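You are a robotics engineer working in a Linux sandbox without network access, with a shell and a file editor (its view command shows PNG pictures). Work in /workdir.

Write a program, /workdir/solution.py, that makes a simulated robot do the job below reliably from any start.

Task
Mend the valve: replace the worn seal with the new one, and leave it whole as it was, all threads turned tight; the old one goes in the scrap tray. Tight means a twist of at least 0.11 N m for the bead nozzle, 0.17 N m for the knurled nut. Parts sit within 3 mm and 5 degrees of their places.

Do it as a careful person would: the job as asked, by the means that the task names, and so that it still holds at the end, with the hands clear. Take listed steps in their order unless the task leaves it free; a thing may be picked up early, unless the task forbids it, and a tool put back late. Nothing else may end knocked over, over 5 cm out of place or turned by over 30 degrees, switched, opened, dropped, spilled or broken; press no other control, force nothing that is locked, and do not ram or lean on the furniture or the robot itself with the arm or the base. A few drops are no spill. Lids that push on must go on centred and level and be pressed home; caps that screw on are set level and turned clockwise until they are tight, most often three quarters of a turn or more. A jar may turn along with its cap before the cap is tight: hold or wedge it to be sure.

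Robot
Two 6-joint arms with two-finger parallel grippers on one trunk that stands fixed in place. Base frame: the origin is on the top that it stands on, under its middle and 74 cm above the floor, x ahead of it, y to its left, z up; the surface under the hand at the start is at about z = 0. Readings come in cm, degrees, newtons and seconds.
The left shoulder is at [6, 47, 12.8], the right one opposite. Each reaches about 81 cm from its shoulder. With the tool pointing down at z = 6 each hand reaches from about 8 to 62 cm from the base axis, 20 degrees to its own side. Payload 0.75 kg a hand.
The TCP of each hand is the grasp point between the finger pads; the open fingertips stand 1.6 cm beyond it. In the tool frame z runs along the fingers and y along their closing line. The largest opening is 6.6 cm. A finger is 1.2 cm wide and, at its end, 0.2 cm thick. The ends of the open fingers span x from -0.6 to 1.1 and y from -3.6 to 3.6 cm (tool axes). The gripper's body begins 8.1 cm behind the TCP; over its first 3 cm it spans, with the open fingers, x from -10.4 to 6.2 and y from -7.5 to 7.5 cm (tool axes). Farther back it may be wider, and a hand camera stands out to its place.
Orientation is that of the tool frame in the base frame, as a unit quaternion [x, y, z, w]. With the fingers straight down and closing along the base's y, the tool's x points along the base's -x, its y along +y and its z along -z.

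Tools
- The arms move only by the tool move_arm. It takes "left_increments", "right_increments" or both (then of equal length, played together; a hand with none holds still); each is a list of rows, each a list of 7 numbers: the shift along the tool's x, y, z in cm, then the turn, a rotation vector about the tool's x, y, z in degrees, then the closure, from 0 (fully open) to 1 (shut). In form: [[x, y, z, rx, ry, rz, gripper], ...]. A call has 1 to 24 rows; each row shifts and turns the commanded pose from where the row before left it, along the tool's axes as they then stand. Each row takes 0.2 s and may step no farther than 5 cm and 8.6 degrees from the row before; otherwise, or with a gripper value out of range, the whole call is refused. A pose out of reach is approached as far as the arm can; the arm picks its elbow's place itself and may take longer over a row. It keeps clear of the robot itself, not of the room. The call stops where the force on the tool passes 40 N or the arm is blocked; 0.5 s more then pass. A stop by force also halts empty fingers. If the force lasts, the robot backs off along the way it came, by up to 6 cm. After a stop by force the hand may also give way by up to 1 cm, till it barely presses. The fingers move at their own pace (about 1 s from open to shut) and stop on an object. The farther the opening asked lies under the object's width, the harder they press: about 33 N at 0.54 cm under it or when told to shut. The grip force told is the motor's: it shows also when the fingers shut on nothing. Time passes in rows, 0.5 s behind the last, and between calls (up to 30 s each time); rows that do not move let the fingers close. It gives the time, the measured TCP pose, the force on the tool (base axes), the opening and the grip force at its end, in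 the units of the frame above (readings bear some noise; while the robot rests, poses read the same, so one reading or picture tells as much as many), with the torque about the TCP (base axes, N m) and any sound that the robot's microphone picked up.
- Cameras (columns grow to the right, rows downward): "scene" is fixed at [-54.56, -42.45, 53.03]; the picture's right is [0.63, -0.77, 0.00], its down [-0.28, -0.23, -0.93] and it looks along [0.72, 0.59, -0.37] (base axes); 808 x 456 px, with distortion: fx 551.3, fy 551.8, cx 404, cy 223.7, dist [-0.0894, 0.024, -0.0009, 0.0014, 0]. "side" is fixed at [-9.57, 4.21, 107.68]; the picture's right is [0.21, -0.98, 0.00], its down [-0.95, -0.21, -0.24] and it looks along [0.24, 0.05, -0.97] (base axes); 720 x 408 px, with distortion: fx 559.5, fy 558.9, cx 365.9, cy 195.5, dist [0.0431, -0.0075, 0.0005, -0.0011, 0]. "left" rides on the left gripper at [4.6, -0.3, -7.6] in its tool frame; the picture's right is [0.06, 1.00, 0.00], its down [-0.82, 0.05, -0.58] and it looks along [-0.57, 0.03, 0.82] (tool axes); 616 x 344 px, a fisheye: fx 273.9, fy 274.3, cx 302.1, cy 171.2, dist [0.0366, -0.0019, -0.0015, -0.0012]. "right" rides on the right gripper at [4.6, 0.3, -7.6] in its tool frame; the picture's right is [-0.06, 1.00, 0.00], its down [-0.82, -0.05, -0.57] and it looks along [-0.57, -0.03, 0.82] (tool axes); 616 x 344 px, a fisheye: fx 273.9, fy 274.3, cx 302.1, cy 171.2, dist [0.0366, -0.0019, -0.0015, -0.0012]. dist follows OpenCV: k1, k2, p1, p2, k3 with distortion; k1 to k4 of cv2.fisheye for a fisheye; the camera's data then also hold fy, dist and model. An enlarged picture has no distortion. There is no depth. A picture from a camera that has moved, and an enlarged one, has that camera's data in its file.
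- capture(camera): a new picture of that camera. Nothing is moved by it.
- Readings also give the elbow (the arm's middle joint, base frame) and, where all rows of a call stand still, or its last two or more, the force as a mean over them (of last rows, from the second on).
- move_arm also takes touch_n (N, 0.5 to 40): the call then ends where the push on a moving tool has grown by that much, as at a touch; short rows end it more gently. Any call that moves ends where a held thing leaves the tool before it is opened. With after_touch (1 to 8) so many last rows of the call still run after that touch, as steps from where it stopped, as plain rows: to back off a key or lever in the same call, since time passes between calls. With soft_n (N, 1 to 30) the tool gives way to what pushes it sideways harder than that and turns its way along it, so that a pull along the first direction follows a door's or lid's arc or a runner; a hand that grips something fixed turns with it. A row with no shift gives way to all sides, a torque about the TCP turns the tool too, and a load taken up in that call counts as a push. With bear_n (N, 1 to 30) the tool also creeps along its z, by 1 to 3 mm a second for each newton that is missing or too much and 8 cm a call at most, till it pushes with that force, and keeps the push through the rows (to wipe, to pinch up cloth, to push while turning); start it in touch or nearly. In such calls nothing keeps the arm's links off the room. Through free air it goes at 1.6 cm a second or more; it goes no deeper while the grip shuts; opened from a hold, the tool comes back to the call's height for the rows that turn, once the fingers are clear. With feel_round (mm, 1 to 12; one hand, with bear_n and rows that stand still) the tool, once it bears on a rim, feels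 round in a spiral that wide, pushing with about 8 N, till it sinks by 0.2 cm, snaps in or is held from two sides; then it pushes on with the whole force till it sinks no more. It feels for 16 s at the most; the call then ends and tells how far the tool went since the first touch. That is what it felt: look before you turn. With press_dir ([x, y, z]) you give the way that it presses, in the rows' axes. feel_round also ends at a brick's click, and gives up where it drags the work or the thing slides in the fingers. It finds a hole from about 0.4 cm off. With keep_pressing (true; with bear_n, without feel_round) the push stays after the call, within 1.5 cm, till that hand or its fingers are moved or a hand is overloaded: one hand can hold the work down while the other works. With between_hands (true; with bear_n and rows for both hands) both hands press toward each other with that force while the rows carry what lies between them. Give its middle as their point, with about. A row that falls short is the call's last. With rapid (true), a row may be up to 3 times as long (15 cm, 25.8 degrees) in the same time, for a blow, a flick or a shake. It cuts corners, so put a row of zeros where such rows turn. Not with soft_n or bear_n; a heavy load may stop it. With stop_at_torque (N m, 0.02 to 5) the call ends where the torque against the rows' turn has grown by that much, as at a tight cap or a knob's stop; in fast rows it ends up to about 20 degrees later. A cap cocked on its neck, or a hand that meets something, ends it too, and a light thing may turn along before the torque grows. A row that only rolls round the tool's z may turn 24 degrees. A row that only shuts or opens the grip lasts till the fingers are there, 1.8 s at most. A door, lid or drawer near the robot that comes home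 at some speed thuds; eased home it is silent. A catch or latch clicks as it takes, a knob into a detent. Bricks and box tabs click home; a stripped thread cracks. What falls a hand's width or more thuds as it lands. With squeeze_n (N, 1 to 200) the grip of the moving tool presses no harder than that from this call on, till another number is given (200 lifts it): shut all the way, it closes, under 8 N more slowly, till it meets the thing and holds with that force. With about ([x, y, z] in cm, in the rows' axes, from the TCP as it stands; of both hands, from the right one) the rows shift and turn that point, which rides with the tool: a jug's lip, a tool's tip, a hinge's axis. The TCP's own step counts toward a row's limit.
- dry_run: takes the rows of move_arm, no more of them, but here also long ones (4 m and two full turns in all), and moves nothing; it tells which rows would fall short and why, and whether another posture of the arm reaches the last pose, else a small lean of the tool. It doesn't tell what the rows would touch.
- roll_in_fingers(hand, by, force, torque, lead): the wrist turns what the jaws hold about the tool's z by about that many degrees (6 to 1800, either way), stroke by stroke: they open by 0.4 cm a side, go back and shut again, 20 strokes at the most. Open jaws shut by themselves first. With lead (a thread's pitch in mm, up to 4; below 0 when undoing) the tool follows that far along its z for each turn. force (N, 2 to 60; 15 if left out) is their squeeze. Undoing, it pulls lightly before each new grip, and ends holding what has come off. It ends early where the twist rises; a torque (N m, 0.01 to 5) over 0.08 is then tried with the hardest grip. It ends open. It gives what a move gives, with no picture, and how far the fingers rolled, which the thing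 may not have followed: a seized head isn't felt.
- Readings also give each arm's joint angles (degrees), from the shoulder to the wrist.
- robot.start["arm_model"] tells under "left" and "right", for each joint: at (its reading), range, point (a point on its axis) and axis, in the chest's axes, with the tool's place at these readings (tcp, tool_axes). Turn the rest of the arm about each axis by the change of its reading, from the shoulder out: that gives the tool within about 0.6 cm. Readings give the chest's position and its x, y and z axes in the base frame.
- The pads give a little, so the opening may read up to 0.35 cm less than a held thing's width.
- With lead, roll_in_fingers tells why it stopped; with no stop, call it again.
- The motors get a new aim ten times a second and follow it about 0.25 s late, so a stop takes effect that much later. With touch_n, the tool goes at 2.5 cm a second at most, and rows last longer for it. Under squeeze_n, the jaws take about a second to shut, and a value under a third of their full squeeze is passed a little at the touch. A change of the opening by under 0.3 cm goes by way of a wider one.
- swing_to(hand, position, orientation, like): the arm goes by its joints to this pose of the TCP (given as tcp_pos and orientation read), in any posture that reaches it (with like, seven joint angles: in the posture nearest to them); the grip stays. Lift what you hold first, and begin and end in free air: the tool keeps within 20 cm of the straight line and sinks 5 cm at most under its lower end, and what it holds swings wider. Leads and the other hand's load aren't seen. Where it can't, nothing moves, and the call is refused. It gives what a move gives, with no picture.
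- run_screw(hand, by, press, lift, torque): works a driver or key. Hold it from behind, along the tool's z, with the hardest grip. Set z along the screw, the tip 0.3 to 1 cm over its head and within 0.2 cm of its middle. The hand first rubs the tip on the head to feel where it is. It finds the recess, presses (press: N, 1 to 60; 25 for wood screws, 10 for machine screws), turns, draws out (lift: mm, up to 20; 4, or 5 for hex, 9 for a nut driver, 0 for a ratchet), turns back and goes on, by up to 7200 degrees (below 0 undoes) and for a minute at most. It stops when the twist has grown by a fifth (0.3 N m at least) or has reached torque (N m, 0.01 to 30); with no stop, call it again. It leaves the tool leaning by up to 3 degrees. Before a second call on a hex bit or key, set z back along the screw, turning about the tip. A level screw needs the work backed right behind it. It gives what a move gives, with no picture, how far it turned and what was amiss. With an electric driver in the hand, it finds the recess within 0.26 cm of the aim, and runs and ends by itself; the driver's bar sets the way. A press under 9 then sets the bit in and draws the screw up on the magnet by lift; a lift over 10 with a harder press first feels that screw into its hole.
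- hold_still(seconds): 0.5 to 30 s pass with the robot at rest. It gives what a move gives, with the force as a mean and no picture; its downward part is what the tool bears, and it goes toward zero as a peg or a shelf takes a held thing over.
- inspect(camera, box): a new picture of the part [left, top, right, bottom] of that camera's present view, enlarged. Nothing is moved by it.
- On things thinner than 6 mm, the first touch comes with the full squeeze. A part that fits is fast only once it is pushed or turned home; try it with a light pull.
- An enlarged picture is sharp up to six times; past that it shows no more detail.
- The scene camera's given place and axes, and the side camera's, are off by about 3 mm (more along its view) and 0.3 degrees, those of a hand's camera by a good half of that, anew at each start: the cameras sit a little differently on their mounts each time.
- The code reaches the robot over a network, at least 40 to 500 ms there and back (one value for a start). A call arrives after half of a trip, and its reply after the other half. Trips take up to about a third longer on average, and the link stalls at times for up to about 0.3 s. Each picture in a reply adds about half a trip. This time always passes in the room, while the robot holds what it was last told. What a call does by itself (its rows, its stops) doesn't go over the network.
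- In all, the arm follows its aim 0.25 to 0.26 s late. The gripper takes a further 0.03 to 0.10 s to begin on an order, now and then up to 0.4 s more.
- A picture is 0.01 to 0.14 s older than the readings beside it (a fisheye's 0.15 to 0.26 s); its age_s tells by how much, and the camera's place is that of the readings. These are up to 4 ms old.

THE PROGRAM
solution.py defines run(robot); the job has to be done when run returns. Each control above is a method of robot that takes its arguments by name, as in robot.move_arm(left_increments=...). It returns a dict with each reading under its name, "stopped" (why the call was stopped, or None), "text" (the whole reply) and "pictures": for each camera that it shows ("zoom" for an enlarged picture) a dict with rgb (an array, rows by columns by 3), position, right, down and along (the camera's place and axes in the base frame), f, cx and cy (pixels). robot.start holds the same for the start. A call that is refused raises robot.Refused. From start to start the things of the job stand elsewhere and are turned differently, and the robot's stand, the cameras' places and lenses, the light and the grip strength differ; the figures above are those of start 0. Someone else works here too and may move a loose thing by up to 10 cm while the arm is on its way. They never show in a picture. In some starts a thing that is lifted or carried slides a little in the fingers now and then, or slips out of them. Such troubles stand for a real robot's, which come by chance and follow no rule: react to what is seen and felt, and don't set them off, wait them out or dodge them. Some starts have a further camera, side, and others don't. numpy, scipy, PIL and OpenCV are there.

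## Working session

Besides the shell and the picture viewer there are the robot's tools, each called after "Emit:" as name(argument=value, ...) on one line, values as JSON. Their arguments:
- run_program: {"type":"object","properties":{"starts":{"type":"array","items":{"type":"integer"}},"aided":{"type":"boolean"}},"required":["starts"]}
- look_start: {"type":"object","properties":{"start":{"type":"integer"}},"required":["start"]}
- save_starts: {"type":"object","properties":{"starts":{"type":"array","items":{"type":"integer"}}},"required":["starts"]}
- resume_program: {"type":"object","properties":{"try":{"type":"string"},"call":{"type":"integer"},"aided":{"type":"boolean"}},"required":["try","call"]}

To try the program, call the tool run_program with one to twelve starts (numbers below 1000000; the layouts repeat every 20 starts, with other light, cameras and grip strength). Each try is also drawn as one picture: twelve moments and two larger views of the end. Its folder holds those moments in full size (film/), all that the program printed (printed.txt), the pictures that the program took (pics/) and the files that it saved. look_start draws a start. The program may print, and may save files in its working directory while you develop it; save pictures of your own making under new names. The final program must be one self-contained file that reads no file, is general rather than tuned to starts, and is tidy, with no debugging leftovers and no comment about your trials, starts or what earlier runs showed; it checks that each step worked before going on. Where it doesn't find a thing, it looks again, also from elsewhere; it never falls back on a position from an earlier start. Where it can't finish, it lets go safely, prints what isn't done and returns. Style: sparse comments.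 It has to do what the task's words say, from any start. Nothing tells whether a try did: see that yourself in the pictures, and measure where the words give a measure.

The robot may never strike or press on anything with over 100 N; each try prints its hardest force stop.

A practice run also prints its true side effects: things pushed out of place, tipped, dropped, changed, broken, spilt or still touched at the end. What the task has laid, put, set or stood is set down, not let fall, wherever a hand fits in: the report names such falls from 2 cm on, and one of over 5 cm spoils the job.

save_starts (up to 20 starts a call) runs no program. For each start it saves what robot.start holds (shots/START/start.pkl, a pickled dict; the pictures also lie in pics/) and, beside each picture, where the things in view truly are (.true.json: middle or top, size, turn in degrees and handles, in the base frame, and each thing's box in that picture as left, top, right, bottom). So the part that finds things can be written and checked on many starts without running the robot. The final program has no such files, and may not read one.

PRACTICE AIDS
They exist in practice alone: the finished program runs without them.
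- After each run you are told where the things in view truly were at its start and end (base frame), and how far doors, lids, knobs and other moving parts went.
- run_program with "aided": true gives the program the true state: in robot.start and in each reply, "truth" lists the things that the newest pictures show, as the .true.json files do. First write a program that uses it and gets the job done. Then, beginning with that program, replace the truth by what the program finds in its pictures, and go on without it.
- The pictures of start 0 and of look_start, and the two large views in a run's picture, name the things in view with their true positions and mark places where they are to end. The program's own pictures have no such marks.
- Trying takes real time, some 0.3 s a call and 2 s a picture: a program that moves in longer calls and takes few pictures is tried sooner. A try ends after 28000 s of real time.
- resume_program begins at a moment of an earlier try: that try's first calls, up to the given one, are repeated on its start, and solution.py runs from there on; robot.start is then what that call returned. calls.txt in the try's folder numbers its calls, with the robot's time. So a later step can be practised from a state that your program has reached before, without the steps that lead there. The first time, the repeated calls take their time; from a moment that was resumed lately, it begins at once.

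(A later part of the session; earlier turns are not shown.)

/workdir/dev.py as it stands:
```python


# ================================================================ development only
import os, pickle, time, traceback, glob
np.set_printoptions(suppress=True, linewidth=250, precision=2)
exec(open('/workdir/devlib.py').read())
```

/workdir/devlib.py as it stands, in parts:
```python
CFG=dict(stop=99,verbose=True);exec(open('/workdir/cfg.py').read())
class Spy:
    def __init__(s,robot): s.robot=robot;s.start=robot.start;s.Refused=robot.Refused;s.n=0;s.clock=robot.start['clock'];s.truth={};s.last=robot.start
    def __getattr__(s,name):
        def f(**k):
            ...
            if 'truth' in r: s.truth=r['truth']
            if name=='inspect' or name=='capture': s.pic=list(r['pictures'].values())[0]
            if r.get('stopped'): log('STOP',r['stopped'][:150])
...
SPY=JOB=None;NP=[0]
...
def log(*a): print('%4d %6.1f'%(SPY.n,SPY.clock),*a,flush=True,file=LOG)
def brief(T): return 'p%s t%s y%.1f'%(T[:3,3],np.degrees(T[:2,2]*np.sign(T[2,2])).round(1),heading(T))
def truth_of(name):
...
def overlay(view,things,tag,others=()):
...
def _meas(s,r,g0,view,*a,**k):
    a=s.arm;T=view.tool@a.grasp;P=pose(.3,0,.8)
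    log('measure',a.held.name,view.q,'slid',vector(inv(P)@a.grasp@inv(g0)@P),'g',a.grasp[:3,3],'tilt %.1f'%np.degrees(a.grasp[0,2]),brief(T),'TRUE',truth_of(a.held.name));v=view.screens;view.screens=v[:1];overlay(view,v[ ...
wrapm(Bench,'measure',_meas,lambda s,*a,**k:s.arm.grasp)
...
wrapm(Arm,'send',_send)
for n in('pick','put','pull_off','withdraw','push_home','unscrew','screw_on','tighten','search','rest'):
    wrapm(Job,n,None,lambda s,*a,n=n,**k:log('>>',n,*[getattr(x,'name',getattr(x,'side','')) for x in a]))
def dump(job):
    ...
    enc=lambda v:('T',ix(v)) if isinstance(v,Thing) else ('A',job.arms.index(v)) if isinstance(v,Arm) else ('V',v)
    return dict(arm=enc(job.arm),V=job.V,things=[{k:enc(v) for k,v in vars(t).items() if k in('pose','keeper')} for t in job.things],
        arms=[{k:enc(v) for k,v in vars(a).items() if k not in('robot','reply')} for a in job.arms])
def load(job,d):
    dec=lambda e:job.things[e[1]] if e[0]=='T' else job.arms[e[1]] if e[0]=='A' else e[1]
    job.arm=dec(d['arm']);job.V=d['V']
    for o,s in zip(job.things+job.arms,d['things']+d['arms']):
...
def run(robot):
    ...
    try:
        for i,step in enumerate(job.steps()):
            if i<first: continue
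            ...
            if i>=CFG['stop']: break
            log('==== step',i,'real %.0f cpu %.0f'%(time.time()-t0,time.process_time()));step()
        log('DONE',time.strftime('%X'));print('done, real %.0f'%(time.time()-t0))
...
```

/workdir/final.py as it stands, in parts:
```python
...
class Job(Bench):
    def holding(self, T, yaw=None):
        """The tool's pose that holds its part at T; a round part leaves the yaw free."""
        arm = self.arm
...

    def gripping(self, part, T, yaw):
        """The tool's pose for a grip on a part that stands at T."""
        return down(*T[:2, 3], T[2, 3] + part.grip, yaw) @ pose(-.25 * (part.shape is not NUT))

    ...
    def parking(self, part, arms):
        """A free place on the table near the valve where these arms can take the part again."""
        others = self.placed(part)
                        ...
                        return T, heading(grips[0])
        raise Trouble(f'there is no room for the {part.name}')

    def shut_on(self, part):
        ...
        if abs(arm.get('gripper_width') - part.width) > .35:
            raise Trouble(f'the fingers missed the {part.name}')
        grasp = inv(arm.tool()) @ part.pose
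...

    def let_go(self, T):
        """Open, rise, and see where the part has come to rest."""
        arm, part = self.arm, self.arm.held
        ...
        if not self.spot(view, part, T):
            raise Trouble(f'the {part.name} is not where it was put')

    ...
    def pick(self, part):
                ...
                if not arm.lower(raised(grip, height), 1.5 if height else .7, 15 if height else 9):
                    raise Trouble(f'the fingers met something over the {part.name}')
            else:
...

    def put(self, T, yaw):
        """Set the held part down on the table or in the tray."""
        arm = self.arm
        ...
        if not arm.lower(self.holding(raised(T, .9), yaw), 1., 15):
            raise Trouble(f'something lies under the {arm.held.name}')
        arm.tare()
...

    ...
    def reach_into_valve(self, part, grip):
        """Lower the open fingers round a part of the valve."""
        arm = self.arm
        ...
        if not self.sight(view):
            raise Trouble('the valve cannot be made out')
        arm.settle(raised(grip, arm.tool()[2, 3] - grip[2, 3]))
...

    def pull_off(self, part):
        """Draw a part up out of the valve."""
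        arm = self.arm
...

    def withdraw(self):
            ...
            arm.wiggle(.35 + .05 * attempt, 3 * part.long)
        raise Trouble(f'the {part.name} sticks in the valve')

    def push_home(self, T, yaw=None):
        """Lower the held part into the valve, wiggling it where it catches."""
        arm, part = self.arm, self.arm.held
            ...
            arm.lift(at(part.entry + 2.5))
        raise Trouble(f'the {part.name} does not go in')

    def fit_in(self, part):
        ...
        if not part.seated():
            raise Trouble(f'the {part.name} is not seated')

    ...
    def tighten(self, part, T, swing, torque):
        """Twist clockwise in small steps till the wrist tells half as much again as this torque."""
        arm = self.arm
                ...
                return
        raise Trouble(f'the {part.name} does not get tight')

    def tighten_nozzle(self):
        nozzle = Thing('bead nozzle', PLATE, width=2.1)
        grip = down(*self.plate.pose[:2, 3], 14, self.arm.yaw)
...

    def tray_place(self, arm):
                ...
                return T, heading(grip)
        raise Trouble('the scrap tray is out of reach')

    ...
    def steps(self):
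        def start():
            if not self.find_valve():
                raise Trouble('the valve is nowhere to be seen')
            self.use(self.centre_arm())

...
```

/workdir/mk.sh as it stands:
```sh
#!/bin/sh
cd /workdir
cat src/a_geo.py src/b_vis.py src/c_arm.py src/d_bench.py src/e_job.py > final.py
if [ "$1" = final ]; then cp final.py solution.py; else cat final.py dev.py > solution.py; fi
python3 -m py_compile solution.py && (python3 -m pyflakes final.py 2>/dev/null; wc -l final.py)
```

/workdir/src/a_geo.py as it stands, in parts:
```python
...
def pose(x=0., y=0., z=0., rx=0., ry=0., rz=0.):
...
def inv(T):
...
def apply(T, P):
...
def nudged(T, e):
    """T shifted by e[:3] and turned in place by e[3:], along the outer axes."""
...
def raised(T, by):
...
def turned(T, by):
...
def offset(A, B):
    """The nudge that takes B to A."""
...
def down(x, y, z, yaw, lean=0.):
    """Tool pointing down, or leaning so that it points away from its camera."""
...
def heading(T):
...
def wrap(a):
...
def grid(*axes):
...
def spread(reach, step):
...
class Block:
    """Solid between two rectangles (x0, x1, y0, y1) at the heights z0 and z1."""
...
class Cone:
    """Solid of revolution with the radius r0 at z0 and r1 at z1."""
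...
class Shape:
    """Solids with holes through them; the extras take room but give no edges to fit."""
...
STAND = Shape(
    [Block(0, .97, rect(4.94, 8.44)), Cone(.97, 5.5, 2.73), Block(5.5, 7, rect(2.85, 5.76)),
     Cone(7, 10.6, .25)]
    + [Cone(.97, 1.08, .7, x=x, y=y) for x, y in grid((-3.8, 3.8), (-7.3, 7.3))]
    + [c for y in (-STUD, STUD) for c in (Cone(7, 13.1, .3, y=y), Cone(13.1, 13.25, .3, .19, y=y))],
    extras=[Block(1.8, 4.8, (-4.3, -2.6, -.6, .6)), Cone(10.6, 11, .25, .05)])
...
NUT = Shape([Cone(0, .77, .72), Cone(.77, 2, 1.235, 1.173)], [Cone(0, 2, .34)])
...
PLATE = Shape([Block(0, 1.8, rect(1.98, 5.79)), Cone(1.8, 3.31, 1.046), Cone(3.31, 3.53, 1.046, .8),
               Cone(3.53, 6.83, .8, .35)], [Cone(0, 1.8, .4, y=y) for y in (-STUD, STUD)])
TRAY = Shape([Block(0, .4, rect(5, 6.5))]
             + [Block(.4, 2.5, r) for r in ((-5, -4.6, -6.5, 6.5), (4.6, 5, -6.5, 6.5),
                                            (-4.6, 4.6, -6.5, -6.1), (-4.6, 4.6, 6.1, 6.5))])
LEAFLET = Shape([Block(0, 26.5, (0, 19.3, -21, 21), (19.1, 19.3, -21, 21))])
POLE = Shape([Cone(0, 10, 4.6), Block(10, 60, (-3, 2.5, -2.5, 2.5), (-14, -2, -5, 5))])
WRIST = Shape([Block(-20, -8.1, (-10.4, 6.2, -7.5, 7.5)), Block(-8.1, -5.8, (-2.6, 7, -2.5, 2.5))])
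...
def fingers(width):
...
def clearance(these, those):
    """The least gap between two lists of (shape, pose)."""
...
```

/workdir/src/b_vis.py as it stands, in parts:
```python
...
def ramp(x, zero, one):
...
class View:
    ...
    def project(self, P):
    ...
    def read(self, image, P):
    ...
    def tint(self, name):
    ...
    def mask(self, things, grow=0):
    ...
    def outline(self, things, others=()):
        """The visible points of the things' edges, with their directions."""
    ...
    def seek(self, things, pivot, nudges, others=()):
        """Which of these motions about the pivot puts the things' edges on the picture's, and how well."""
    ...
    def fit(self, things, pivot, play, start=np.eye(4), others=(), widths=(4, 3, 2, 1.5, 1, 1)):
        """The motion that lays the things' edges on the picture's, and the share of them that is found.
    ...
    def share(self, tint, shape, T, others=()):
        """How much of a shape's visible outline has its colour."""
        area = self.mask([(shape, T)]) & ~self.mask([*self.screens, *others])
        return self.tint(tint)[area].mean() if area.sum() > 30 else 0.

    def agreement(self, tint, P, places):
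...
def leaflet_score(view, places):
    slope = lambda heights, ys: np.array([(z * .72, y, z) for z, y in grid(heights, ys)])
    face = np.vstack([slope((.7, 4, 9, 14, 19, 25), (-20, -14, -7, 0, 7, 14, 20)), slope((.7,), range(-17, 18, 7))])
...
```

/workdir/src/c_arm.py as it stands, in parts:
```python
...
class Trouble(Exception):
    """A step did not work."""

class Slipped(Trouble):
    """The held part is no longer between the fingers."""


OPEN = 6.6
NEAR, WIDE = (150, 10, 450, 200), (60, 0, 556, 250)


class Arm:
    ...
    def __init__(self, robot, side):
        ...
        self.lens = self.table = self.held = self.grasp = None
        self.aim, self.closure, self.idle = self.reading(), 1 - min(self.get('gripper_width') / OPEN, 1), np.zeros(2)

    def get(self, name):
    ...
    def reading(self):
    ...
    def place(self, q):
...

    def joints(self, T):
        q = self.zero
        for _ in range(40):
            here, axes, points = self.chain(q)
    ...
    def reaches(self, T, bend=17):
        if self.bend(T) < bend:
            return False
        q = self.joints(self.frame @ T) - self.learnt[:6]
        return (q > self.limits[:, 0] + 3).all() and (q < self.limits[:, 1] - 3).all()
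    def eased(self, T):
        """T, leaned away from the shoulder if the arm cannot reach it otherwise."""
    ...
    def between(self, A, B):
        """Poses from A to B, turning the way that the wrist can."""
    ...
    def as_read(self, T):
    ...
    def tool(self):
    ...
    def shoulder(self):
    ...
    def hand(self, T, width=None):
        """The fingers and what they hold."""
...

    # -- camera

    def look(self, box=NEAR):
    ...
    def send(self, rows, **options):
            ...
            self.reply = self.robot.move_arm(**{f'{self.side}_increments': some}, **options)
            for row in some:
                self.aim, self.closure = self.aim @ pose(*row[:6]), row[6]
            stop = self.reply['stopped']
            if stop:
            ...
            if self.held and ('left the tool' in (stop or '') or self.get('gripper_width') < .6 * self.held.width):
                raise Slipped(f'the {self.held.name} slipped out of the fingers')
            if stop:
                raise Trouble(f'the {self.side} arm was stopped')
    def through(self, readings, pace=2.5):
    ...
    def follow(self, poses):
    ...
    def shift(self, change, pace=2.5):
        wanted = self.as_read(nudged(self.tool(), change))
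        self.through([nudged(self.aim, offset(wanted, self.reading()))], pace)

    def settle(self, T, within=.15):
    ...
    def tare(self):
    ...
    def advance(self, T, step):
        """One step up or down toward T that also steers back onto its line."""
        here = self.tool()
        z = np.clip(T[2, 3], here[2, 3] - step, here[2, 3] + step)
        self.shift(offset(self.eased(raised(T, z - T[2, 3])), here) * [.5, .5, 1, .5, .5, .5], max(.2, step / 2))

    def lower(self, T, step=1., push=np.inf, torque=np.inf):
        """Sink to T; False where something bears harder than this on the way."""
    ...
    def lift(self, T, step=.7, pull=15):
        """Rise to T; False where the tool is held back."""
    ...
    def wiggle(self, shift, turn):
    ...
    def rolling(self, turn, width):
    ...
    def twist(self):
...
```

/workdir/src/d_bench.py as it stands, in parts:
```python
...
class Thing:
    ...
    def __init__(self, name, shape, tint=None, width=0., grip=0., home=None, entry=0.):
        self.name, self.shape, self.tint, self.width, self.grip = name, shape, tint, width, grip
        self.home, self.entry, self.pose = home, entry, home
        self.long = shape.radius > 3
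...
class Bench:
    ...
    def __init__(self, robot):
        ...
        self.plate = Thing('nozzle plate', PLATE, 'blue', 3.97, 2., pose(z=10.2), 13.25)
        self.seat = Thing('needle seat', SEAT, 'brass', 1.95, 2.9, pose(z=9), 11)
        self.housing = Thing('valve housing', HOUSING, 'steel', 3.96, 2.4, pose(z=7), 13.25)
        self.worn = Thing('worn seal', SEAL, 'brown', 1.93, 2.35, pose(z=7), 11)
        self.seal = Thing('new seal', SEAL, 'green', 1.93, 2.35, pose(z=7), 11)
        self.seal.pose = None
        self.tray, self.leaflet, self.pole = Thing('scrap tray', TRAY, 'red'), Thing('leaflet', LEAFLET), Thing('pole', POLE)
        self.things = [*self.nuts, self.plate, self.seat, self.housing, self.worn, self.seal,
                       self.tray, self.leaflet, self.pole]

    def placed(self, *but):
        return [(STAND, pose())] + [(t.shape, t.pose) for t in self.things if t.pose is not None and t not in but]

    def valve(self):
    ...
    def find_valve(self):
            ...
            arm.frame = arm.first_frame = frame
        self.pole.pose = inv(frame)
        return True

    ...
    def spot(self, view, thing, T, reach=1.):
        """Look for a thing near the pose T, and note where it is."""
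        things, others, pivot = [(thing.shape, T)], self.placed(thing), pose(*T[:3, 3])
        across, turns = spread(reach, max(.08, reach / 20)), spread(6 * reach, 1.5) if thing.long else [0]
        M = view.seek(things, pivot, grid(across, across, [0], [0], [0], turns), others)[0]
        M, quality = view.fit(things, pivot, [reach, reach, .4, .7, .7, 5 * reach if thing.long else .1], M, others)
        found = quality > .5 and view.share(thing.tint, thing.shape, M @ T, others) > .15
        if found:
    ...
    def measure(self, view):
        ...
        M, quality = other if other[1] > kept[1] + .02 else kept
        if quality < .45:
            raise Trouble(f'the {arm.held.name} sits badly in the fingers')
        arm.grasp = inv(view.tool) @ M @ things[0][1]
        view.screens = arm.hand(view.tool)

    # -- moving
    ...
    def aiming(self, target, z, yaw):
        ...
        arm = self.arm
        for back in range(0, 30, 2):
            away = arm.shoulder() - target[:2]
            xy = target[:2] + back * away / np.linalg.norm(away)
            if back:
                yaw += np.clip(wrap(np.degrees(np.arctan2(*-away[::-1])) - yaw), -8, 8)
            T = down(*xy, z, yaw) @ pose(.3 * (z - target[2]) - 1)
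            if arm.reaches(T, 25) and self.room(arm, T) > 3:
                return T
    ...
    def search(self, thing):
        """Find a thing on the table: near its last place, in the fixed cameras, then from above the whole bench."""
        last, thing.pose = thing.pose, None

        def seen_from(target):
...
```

View /workdir/v/a.png

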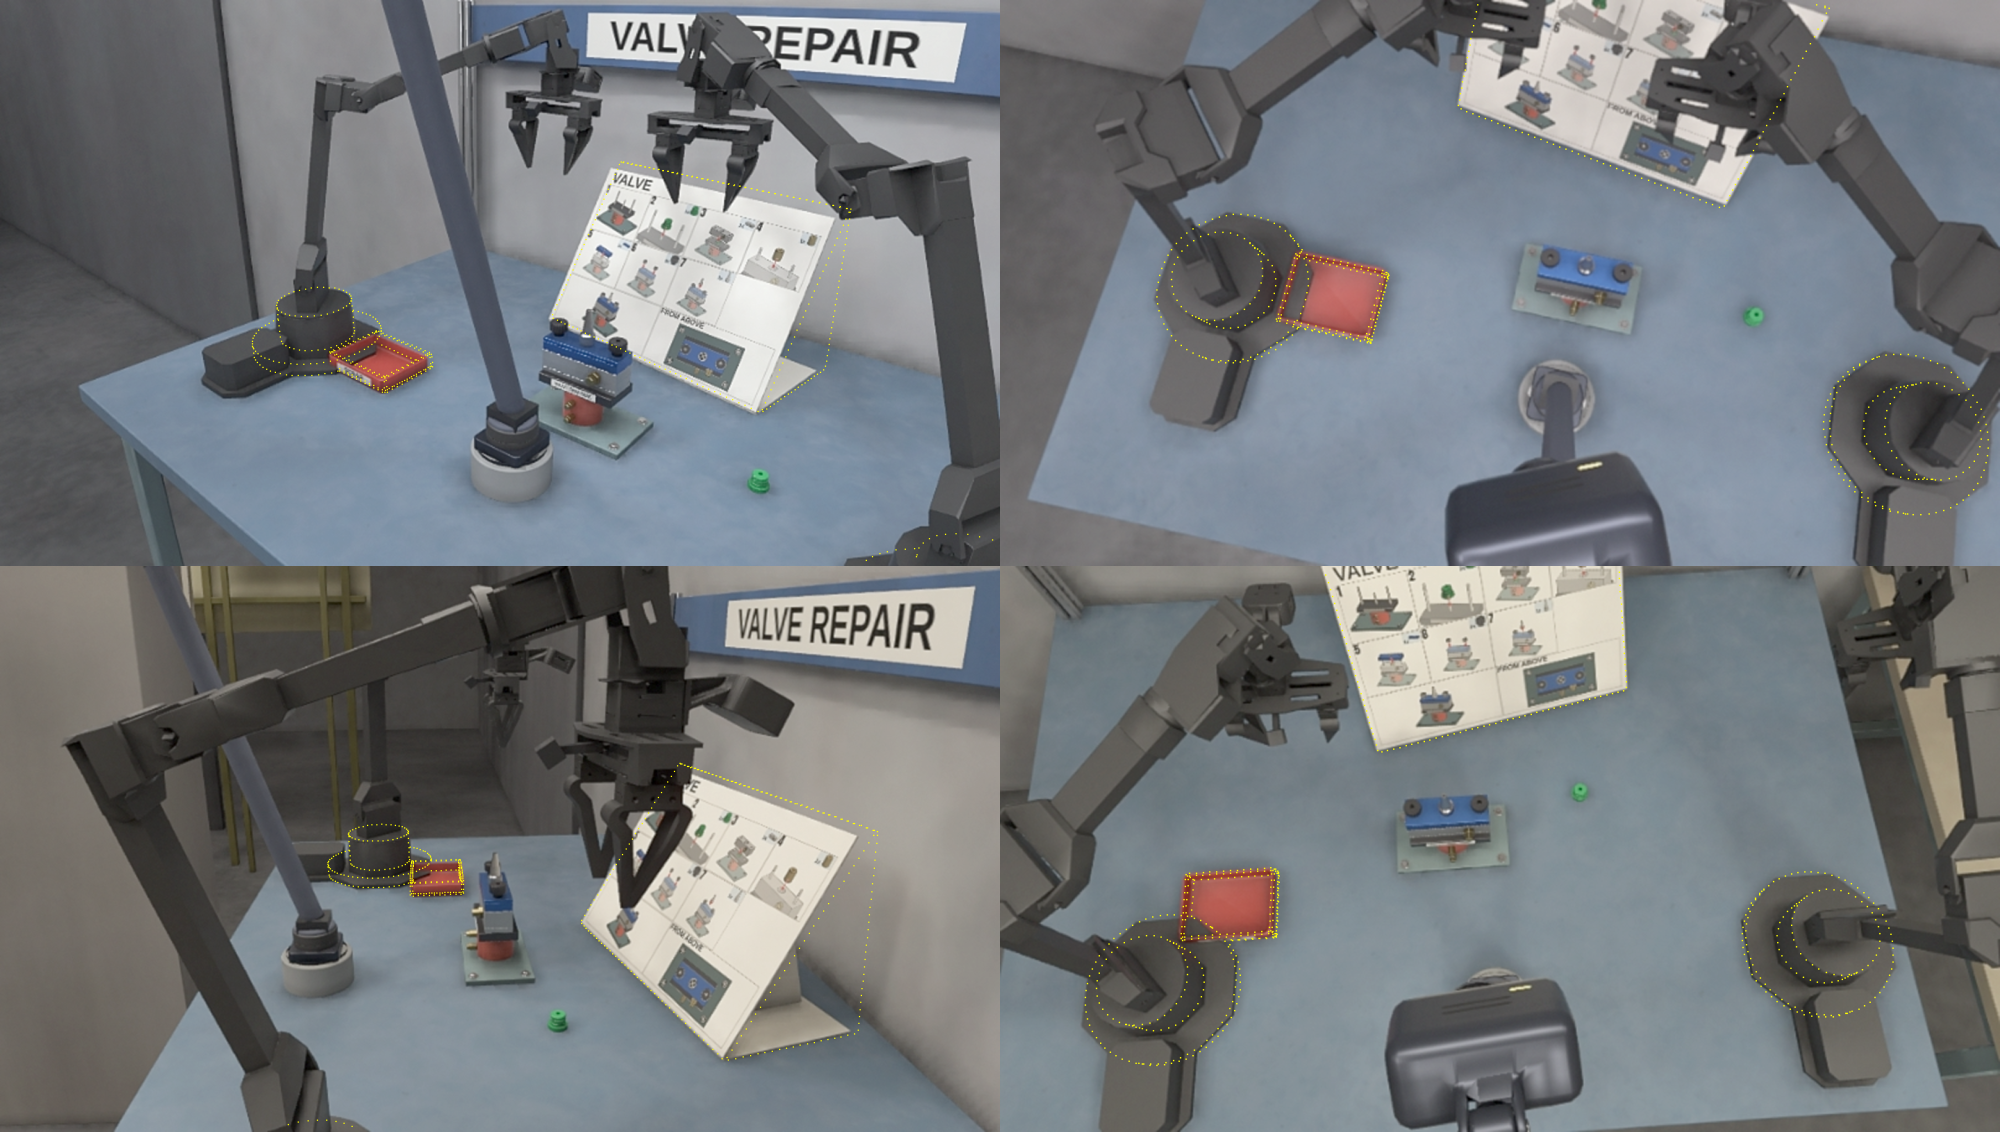

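```bash
cd /workdir && cp -r src src_024 && python3 - <<'EOF'
import re
def sub(f,a,b,n=1):
    s=open(f).read();assert s.count(a)>=1,(f,a);open(f,'w').write(s.replace(a,b) if n==0 else s.replace(a,b,n))
g,v,c,d='src/a_geo.py','src/b_vis.py','src/c_arm.py','src/d_bench.py'
sub(g,"LEAFLET = Shape([Block(0, 26.5, (0, 19.3, -21, 21), (19.1, 19.3, -21, 21))])","LEAFLET = Shape([Block(0, 26.5, (0, 19.3, -21, 21), (14, 14.4, -21, 21))])")
sub(g,"WRIST = ","FOOT = Shape([Cone(0, 2, 10.5), Cone(2, 14, 6.2)])\nWRIST = ")
sub(v,"(z * .72, y, z)","(z * .53, y, z)")
sub(v,'''        """How much of a shape's visible outline has its colour."""
        area = self.mask([(shape, T)]) & ~self.mask([*self.screens, *others])
        return self.tint(tint)[area].mean() if area.sum() > 30 else 0.
''','''        """How much of the area within a shape's visible edges has its colour."""
        uv = np.round(self.project(self.outline([(shape, T)], others)[:, :3])).astype(np.int32)
        area = cv2.fillConvexPoly(np.zeros(self.size[::-1], np.uint8), cv2.convexHull(uv), 1) > 0
        area &= ~self.mask(self.screens)
        return self.tint(tint)[area].mean() if area.sum() > 30 else 0.
''')
# arm
sub(c,'''class Slipped(Trouble):
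    """The held part is no longer between the fingers."""


OPEN = 6.6
''','''OPEN = 6.6
PLAY = np.array([.25, 1., .65, .25, .35, .25])  # how far each joint's aim can reverse before the joint follows
''')
sub(c,'''        self.aim, self.closure, self.idle = self.reading(), 1 - min(self.get('gripper_width') / OPEN, 1), np.zeros(2)
''','''        self.aim, self.closure = self.reading(), 1 - min(self.get('gripper_width') / OPEN, 1)
        self.idle, self.slack = np.zeros(2), np.zeros(6)
''')
sub(c,'''            for row in some:
                self.aim, self.closure = self.aim @ pose(*row[:6]), row[6]
''','''            q = self.joints(self.aim)
            for row in some:
                self.aim, self.closure = self.aim @ pose(*row[:6]), row[6]
                before, q = q, self.joints(self.aim, q)
                self.slack = np.clip(self.slack + wrap(q - before), -PLAY / 2, PLAY / 2)
''')
sub(c,'''                raise Slipped(f'the {self.held.name} slipped out of the fingers')
''','''                raise Trouble(f'the {self.release().name} slipped out of the fingers')
''')
sub(c,'''    def joints(self, T):
        q = self.zero
''','''    def joints(self, T, near=None):
        q = self.zero if near is None else near
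''')
sub(c,'''        wanted = self.as_read(nudged(self.tool(), change))
        self.through([nudged(self.aim, offset(wanted, self.reading()))], pace)
''','''        here = self.tool()
        turns = wrap(self.joints(self.frame @ nudged(here, change)) - self.joints(self.frame @ here))
        turns += .8 * (np.sign(turns) * PLAY / 2 - self.slack) * ramp(abs(turns), .05, .25)
        self.through([self.place(self.joints(self.aim) + turns)], pace)
''')
sub(c,'''    # -- camera
''','''    def release(self):
        part, self.held = self.held, None
        part.last = self.tool() @ self.grasp
        return part

    # -- camera
''')
sub(c,'''        if self.bend(T) < bend:
            return False
''','''        if self.bend(T) < bend or np.linalg.norm(T[:2, 3] - self.shoulder()) < 15:
            return False
''')
# bench
sub(d,"self.home, self.entry, self.pose = home, entry, home","self.home, self.entry, self.pose, self.last = home, entry, home, None")
sub(d,"'brass', 1.95, 2.9,","'brass', 1.95, 3.1,")
sub(d,"1.93, 2.35,","1.93, 2.6,",0)
sub(d,'''        self.tray, self.leaflet, self.pole = Thing('scrap tray', TRAY, 'red'), Thing('leaflet', LEAFLET), Thing('pole', POLE)
        self.things = [*self.nuts, self.plate, self.seat, self.housing, self.worn, self.seal,
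                       self.tray, self.leaflet, self.pole]

    def placed(self, *but):
        return [(STAND, pose())] + [(t.shape, t.pose) for t in self.things if t.pose is not None and t not in but]
''','''        self.tray, self.leaflet = Thing('scrap tray', TRAY, 'red'), Thing('leaflet', LEAFLET)
        self.things = [*self.nuts, self.plate, self.seat, self.housing, self.worn, self.seal, self.tray, self.leaflet]
        self.fixtures = [(STAND, pose())]

    def placed(self, *but):
        return self.fixtures + [(t.shape, t.pose) for t in self.things if t.pose is not None and t not in but]
''')
sub(d,"        self.pole.pose = inv(frame)\n","        self.fixtures[1:] = [(POLE, inv(frame))] + [(FOOT, pose(*arm.shoulder())) for arm in self.arms]\n")
sub(d,'''        """Look for a thing near the pose T, and note where it is."""
        things, others, pivot = [(thing.shape, T)], self.placed(thing), pose(*T[:3, 3])
        across, turns = spread(reach, max(.08, reach / 20)), spread(6 * reach, 1.5) if thing.long else [0]
        M = view.seek(things, pivot, grid(across, across, [0], [0], [0], turns), others)[0]
        M, quality = view.fit(things, pivot, [reach, reach, .4, .7, .7, 5 * reach if thing.long else .1], M, others)
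''','''        """Look for a thing near the pose T, or anywhere over it if that is its home, and note where it is."""
        things, others, pivot = [(thing.shape, T)], self.placed(thing), pose(*T[:3, 3])
        if T is thing.home:
            heights, tips = np.arange(0, thing.entry - T[2, 3] + .3, .1), spread(15 * thing.long, 1.5)
            nudges, play = grid([0], [0], heights, tips, [0], [0]), [.12, .12, 1, 3, 1, 1 if thing.long else .1]
        else:
            across, turns = spread(reach, max(.08, reach / 20)), spread(6 * reach * thing.long, 1.5)
            nudges = grid(across, across, [0], [0], [0], turns)
            play = [reach, reach, .4, .7, .7, 5 * reach if thing.long else .1]
        M, quality = view.fit(things, pivot, play, view.seek(things, pivot, nudges, others)[0], others)
''')
sub(d,'''        if quality < .45:
            raise Trouble(f'the {arm.held.name} sits badly in the fingers')
        arm.grasp = inv(view.tool) @ M @ things[0][1]
        view.screens = arm.hand(view.tool)
''','''        if quality > .45:
            arm.grasp = inv(view.tool) @ M @ things[0][1]
        view.screens = arm.hand(view.tool)
        return quality > .45
''')
sub(d,'''        for back in range(0, 30, 2):
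''','''        for back in spread(28, 2):
''')
sub(d,'''            if back:
                yaw += np.clip(wrap(np.degrees(np.arctan2(*-away[::-1])) - yaw), -8, 8)
            T = down(*xy, z, yaw) @ pose(.3 * (z - target[2]) - 1)
''','''            turn = np.clip(wrap(np.degrees(np.arctan2(*-away[::-1])) - yaw), -4 * abs(back), 4 * abs(back))
            T = down(*xy, z, yaw + turn) @ pose(.3 * (z - target[2]) - 1)
''')
sub(d,'''        last, thing.pose = thing.pose, None
''','''        last, thing.pose = thing.last if thing.pose is None else thing.pose, None
''')
EOF
cat > src/e_job.py <<'EOF'


# ---------------------------------------------------------------- the job

SWING = 96
NUT_TORQUE, NOZZLE_TORQUE = .17, .11


class Job(Bench):

    # -- where and how to hold

    def arm_for(self, part):
        """The arm that works on this part of the valve."""
        return max(self.arms, key=lambda arm: arm.bend(down(*part.home[:2, 3], 18, 0)) + 5 * (arm is self.arms[0]))

    def holding(self, T, yaw=None):
        """The tool's pose that holds its part at T; a round part leaves the yaw free."""
        arm = self.arm
        U = inv(arm.grasp)
        return T @ U if arm.held.long else pose(*T[:3, 3], rz=(arm.yaw if yaw is None else yaw) - heading(U)) @ U

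    def gripping(self, part, T, yaw):
        """The tool's pose for a grip on a part that stands at T."""
        return down(*T[:2, 3], T[2, 3] + part.grip, yaw) @ pose(-.25 * (part.shape is not NUT))

    def yaws(self, arm, part, T):
        if part.long:
            return sorted((heading(T) + 90, heading(T) - 90), key=lambda yaw: abs(wrap(yaw - arm.yaw)))
        return arm.yaw + spread(135, 15)

    def grip_for(self, arm, part, T, rooms=(1.2, .6, .1), bend=24):
        for room, yaw in itertools.product(rooms, self.yaws(arm, part, T)):
            grip = self.gripping(part, T, yaw)
            if arm.reaches(grip, bend) and all(
                    clearance([(fingers(part.opening), U), (WRIST, U)], self.placed(part)) > room
                    for U in (grip, arm.eased(raised(grip, 5)))):
                return grip
        return None

    def parking(self, part, arms):
        """A free place on the table near the valve where these arms can take the part again."""
        others = self.placed(part)
        toward = np.mean([arm.shoulder() for arm in arms], 0)
        toward = 8 * toward / np.linalg.norm(toward)
        for gap, room, bend in ((3.7, 1.8, 34), (2.5, 1.2, 27)):
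            for x, y in sorted(grid(spread(30, 1.5), spread(33, 1.5)), key=lambda p: np.linalg.norm(p - toward)):
                T = pose(x, y)
                if apply(self.arm.frame, T[:3, 3])[0] > 7 and all(arm.bend(down(x, y, 3, 0)) > bend for arm in arms) \
                        and clearance([(part.shape, T)], others) > gap:
                    grips = [self.grip_for(arm, part, T, [room]) for arm in arms]
                    if all(grip is not None and abs(wrap(heading(grip) - arm.yaw)) < 50
                           for grip, arm in zip(grips, arms)):
                        return T, heading(grips[0])
        raise Trouble(f'there is no room for the {part.name}')

    def tray_place(self):
        for x, y in sorted(grid(spread(2, 1), spread(3, 1)), key=np.linalg.norm):
            T = pose(*apply(self.tray.pose, [x, y, .4]))
            grip = self.grip_for(self.arm, self.worn, T, [.6])
            if grip is not None and self.arm.reaches(grip @ pose(1)):
                return T, heading(grip)
        raise Trouble('the scrap tray is out of reach')

    # -- taking and setting down

    def shut_on(self, part):
        arm = self.arm
        arm.grip()
        if abs(arm.get('gripper_width') - part.width) > .35:
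            part.last, part.pose = part.pose, None
            raise Trouble(f'the fingers missed the {part.name}')
        grasp = inv(arm.tool()) @ part.pose
        middle = apply(grasp, [0, 0, min(part.grip - .8, part.height)])
        arm.held, arm.grasp, part.pose = part, pose(y=-middle[1]) @ grasp, None

    def back_off(self, by):
        self.arm.lift(raised(self.arm.tool(), by), 2.)

    def let_go(self, T):
        """Open, rise, and see where the part has come to rest."""
        arm, part = self.arm, self.arm.release()
        arm.grip(part.opening)
        self.back_off(5)
        if not self.spot(arm.look(), part, T):
            raise Trouble(f'the {part.name} is not where it was put')

    def locate(self, part):
        """Find a part whose place is not known: in the valve if it was last there, else on the table."""
        if part.pose is None and part.last is not None and part.home is not None \
                and np.hypot(*offset(part.last, part.home)[:2]) < 3:
            self.use(self.arm_for(part))
            self.travel(down(*part.home[:2, 3], 19, self.arm.yaw))
            self.spot(self.arm.look(), part, part.home)
        if part.pose is None:
            self.search(part)

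    def take(self, part):
        """Take a part from the table with the working arm."""
        arm, grip = self.arm, self.grip_for(self.arm, part, part.pose)
        if grip is None:
            raise Trouble(f'no hand can get at the {part.name}')
        arm.grip(part.opening)
        yaw, over = heading(grip), min(part.height, 3.2) + 2.4 - part.grip
        self.travel(raised(grip, over + 4))
        for height in (over, 0):
            if not self.spot(arm.look(), part, part.pose):
                part.last, part.pose = part.pose, None
                raise Trouble(f'the {part.name} is not where it was')
            yaw += wrap(2 * (heading(part.pose) + 90 - yaw)) / 2 * part.long
            grip = self.gripping(part, part.pose, yaw)
            arm.settle(raised(grip, arm.tool()[2, 3] - grip[2, 3]))
            arm.tare()
            if not arm.lower(raised(grip, height), 1.5 if height else .7, 15 if height else 9):
                raise Trouble(f'the fingers met something over the {part.name}')
        self.shut_on(part)
        self.back_off(3.5)

    def put(self, T, yaw):
        """Set the held part down on the table or in the tray."""
        arm = self.arm
        self.travel(self.holding(raised(T, 4), yaw))
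        self.measure(arm.look())
        arm.tare()
        if not arm.lower(self.holding(raised(T, .9), yaw), 1., 15):
            self.fixtures.append((arm.held.shape, T))
            raise Trouble(f'something lies under the {arm.held.name}')
        arm.tare()
        arm.lower(self.holding(raised(T, -.7), yaw), .25, 4)
        here = arm.tool() @ arm.grasp
        self.let_go(pose(*here[:2, 3], T[2, 3], rz=heading(here)))

    def park(self, *takers):
        self.put(*self.parking(self.arm.held, [self.arm, *takers]))

    def bring(self, part, arm):
        """Have the other arm move a part to where this one can take it."""
        self.locate(part)
        if not part.on_valve() and self.grip_for(arm, part, part.pose) is None:
            self.use(next(other for other in self.arms if other is not arm))
            self.take(part)
            self.park(arm)

    def pick(self, part, arm):
        self.bring(part, arm)
        self.use(arm)
        (self.pull_off if part.on_valve() else self.take)(part)

    # -- work in the valve

    def reach_into_valve(self, part, grip):
        """Lower the open fingers round a part of the valve."""
        arm = self.arm
        arm.grip(part.opening)
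        self.travel(raised(grip, max((18.6 if part.shape is NUT else 17.3) - grip[2, 3], 3)), .15)
        if not self.sight(arm.look()):
            raise Trouble('the valve cannot be made out')
        arm.settle(raised(grip, arm.tool()[2, 3] - grip[2, 3]))
        arm.tare()
        if not (arm.lower(raised(grip, 1), 1., 12) and arm.lower(grip, .5, 12)):
            raise Trouble(f'the fingers met something over the {part.name}')

    def pull_off(self, part):
        """Draw a part up out of the valve."""
        self.reach_into_valve(part, self.gripping(part, part.pose, self.yaws(self.arm, part, part.pose)[0]))
        self.shut_on(part)
        self.withdraw()

    def withdraw(self):
        arm, part = self.arm, self.arm.held
        for attempt in range(5):
            self.measure(arm.look())
            clear = raised(part.home, max(part.entry, 12) + 1.8 - part.home[2, 3])
            if arm.lift(self.holding(clear, heading(arm.tool()))):
                return
            arm.shift(np.array([0, 0, -.3, 0, 0, 0]))
            arm.wiggle(.35 + .05 * attempt, 3 * part.long)
        raise Trouble(f'the {part.name} sticks in the valve')

    def push_home(self, T, yaw=None):
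        """Lower the held part into the valve, wiggling it where it catches."""
        arm, part = self.arm, self.arm.held
        at = lambda z: self.holding(raised(T, z - T[2, 3]), yaw)
        foot = lambda: (arm.tool() @ arm.grasp)[2, 3]
        self.travel(at(max(part.entry + 3, 15)), .15)
        for _ in range(4):
            view = arm.look()
            if not self.measure(view):
                raise Trouble(f'the {part.name} sits badly in the fingers')
            if not part.long:
                self.sight(view)
            arm.settle(at(foot()), .12)
            arm.tare()
            if arm.lower(at(part.entry + .4), .5, 12):
                arm.tare()
                caught = []
                while len(caught) < 3 or caught[-3] - caught[-1] > .5:
                    arm.lower(at(T[2, 3] - .5), .3, 3.5, .16 if part.long else np.inf)
                    if foot() < T[2, 3] + .25:
                        return
                    caught.append(foot())
                    arm.wiggle(.3 + .1 * min(len(caught), 3), 3 * part.long)
                self.measure(arm.look())
                if foot() < T[2, 3] + .25:
                    return
            self.withdraw()
            arm.lift(at(part.entry + 2.5))
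        raise Trouble(f'the {part.name} does not go in')

    # -- threads

    def unscrew(self, nut):
        arm = self.arm
        start = down(*nut.home[:2, 3], 14.5, arm.yaw - SWING / 2)
        self.reach_into_valve(nut, start)
        for strokes in (26 if nut.seated() else 2, 3, 3, 4, 6, 10):
            for stroke in range(strokes):
                if stroke % 6 == 0:
                    arm.settle(start, .12)
                arm.send(arm.rolling(-SWING, 0) + [[0] * 6 + [1]] + arm.rolling(SWING, nut.opening), squeeze_n=200)
            arm.settle(raised(start, .15), .12)
            nut.pose = raised(nut.home, .6)
            self.shut_on(nut)
            if arm.lift(raised(start, 2.2), .5, 10):
                return
            arm.lower(start, .5)
            nut.pose = arm.release().last
            arm.grip(nut.opening)
        raise Trouble(f'the {nut.name} does not come off')

    def screw_down(self, nut):
        """Run a nut that sits on its stud down, with a light grip, till it gets stiff."""
        arm, twists = self.arm, []
        start = down(*nut.home[:2, 3], 14.3, arm.yaw - SWING / 2)
        self.reach_into_valve(nut, start)
        for stroke in range(36):
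            if stroke % 6 == 0:
                arm.grip(nut.opening)
                arm.settle(start, .12)
            arm.send(arm.rolling(-SWING, nut.opening) + [[0] * 6 + [1 - nut.opening / OPEN]] + arm.rolling(SWING, 0),
                     squeeze_n=15)
            twists.append(arm.twist())
            if abs(arm.get('gripper_width') - nut.width) > .35:
                nut.last, nut.pose = nut.pose, None
                raise Trouble(f'the {nut.name} is not on its stud')
            if stroke > 3 and twists[-1] > np.median(twists) + .09:
                break
        arm.grip(nut.opening)
        self.tighten(nut, turned(start, SWING / 2), SWING, NUT_TORQUE)

    def tighten(self, part, T, swing, torque):
        """Twist clockwise in small steps till the wrist tells half as much again as this torque."""
        arm = self.arm
        for _ in range(6):
            arm.follow(arm.between(arm.tool(), turned(T, swing / 2)))
            arm.settle(turned(T, swing / 2), .1)
            idle = []
            for _ in range(3):
                arm.send(arm.rolling(3, part.opening))
                idle.append(arm.twist())
            arm.grip()
            if abs(arm.get('gripper_width') - part.width) > .35:
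                raise Trouble(f'the fingers missed the {part.name}')
            twists = []
            while len(twists) < (swing - 10) / 4 and not min(twists[-2:] or [0]) > 1.5 * torque:
                arm.send(arm.rolling(4, 0))
                twists.append(arm.twist() - np.mean(idle[1:]))
            arm.grip(part.opening)
            if np.median(twists[-3:]) > 1.25 * torque:
                self.back_off(5)
                return
        raise Trouble(f'the {part.name} does not get tight')

    # -- steps; each may be begun again from wherever a mishap left it

    def survey(self):
        if self.arm is None and not self.find_valve():
            raise Trouble('the valve is nowhere to be seen')
        self.use(self.arm_for(self.seal))

    def fetch(self):
        self.bring(self.seal, self.arm_for(self.seal))

    def take_off(self, part):
        self.locate(part)
        if part.on_valve():
            self.use(self.arm_for(part))
            (self.unscrew if part in self.nuts else self.pull_off)(part)
            self.park()

    def put_on(self, part):
        self.locate(part)
        if not part.seated():
            self.pick(part, self.arm_for(part))
            self.push_home(pose(*self.housing.pose[:2, 3] * .7) @ part.home if part is self.seat else part.home)
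            self.let_go(part.home)
        if not part.seated():
            raise Trouble(f'the {part.name} is not seated')

    def screw_on(self, nut):
        self.locate(nut)
        if not nut.on_valve():
            self.pick(nut, self.arm_for(nut))
            self.push_home(raised(nut.home, .6))
            self.let_go(nut.home)
        self.use(self.arm_for(nut))
        self.screw_down(nut)
        if not (self.spot(self.arm.look(), nut, nut.home) and nut.seated()):
            raise Trouble(f'the {nut.name} is not down on the plate')

    def tighten_nozzle(self):
        self.use(self.arm_for(self.plate))
        nozzle, grip = Thing('bead nozzle', PLATE, width=2.1), down(*self.plate.pose[:2, 3], 14, self.arm.yaw)
        self.reach_into_valve(nozzle, grip)
        self.tighten(nozzle, grip, 50, NOZZLE_TORQUE)

    def scrap(self):
        self.locate(self.tray)
        self.locate(self.worn)
        if not self.in_tray():
            self.pick(self.worn, max(self.arms, key=lambda arm: arm.bend(down(*self.tray.pose[:2, 3], 6, 0))))
            self.travel(self.aiming(np.array([*self.tray.pose[:2, 3], 1.]), 10, self.arm.yaw), 1.)
            if not self.spot(self.arm.look(WIDE), self.tray, self.tray.pose):
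                self.search(self.tray)
            self.put(*self.tray_place())
        if not self.in_tray():
            raise Trouble('the worn seal is not in the scrap tray')

    def in_tray(self):
        return (abs(apply(inv(self.tray.pose), self.worn.pose[:3, 3])) < (4, 5.5, 2)).all()

    def steps(self):
        off, on = (*self.nuts, self.plate, self.seat, self.housing, self.worn), (self.seal, self.housing, self.seat, self.plate)
        return [('find the valve', self.survey), ('find the new seal', self.fetch),
                *[(f'take off the {part.name}', functools.partial(self.take_off, part)) for part in off],
                *[(f'fit the {part.name}', functools.partial(self.put_on, part)) for part in on],
                *[(f'screw on the {nut.name}', functools.partial(self.screw_on, nut)) for nut in self.nuts[::-1]],
                ('tighten the bead nozzle', self.tighten_nozzle), ('scrap the worn seal', self.scrap)]

    def recover(self):
        """Empty the working hand safely and lift it clear."""
        arm, part = self.arm, self.arm.held
        if part:
            here = arm.tool() @ arm.grasp
            if np.hypot(*offset(here, part.home)[:2]) > 1 or here[2, 3] > part.entry:
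                self.back_off(2)
                self.park()
                return
            arm.tare()
            arm.lower(self.holding(part.home, heading(arm.tool())), .3, 4)
            arm.release()
        arm.grip(np.clip(arm.get('gripper_width') + 1.3, 3.2, OPEN))
        self.back_off(np.clip(20 - arm.tool()[2, 3], 0, 6))

    def attempt(self, step, tries=6):
        for _ in range(tries):
            try:
                step()
                return True
            except (Trouble, self.robot.Refused) as trouble:
                print(f'Trouble: {trouble}.')
            if self.arm and step != self.recover:
                self.attempt(self.recover, 3)
        return False


def run(robot):
    job = Job(robot)
    steps = job.steps()
    while steps and job.attempt(steps[0][1]):
        del steps[0]
    if job.arm:
        job.attempt(functools.partial(job.rest, job.arm), 2)
    print('Not done: ' + ', '.join(name for name, _ in steps) + '.' if steps else 'The valve is mended.')
EOF
python3 t_leaf.py | cut -c1-36 | tr '\n' ';'
```

```text
0 2 1.14 [-1.25 -0.4   1.5 ] [(array;1 2 1.68 [-0.05  0.28  0.5 ] [(array;2 2 1.50 [ 0.28  0.71 -1.  ] [(array;3 ['seal', 'valve housing', 'nozzle ;4 2 1.55 [ 0.4   0.23 -0.5 ] [(array;5 2 1.69 [ 0.36  0.39 -0.5 ] [(array;6 2 1.31 [0.47 0.24 0.  ] [(array([1;7 2 1.39 [ 0.16 -0.64  0.  ] [(array;8 2 1.50 [ 0.06  0.58 -1.5 ] [(array;9 2 1.43 [ 1.05 -0.55  1.5 ] [(array;10 ['seal', 'valve housing', 'nozzle;11 2 1.20 [ 0.52  0.58 -1.5 ] [(arra;12 2 1.76 [ 0.4  -0.26  1.  ] [(arra;13 2 1.19 [ 0.51  0.17 -2.  ] [(arra;14 2 1.56 [0.47 0.54 0.  ] [(array([;15 2 1.67 [ 0.15 -0.3  -1.  ] [(arra;16 2 1.49 [0.14 0.43 0.  ] [(array([;17 2 1.49 [ 1.06  0.3  -0.5 ] [(arra;18 2 1.54 [ 0.82  0.7  -1.  ] [(arra;19 2 1.35 [ 0.98  0.6  -1.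  ] [(arra;
```

```bash
cd /workdir && python3 - <<'EOF'
s=open('devlib.py').read()
s=s.replace("if k in('pose','keeper')","if k in('pose','last')").replace("V=job.V,things","V=job.V,fix=[T for _,T in job.fixtures],things")
s=s.replace("job.arm=dec(d['arm']);job.V=d['V']","job.arm=dec(d['arm']);job.V=d['V'];job.fixtures=list(zip((STAND,POLE,FOOT,FOOT),d['fix']))")
s=s.replace("for n in('pick','put',","for n in('take','recover','screw_down','put',")
s=s.replace("for i,step in enumerate(job.steps()):","for i,(name,step) in enumerate(job.steps()):")
s=s.replace("""log('==== step',i,'real %.0f cpu %.0f'%(time.time()-t0,time.process_time()));step()""","""log('==== step',i,name,'real %.0f cpu %.0f'%(time.time()-t0,time.process_time()))
            if not job.attempt(step,CFG.get('tries',4)): raise Trouble('gave up: '+name)
        else: job.attempt(functools.partial(job.rest,job.arm),2)""")
s=s.replace("def brief(T)","_print=print\ndef print(*a,**k):\n    if not k: log('!!!!',*a);_print(SPY.n,*a)\n    else: _print(*a,**k)\ndef brief(T)")
s=s.replace("overlay(view,v[1:],'measure')","overlay(view,v[1:],'measure %s'%r)").replace("log('measure',a.held.name,","log('measure',a.held.name,r,")
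s=s.replace("if name=='inspect' or","s.last=r\n            if name=='inspect' or")
open('devlib.py','w').write(s)
EOF
cat cfg.py; echo "CFG.update(stop=99,verbose=True)" > cfg.py; ./mk.sh
```

```text
1327 final.py
```

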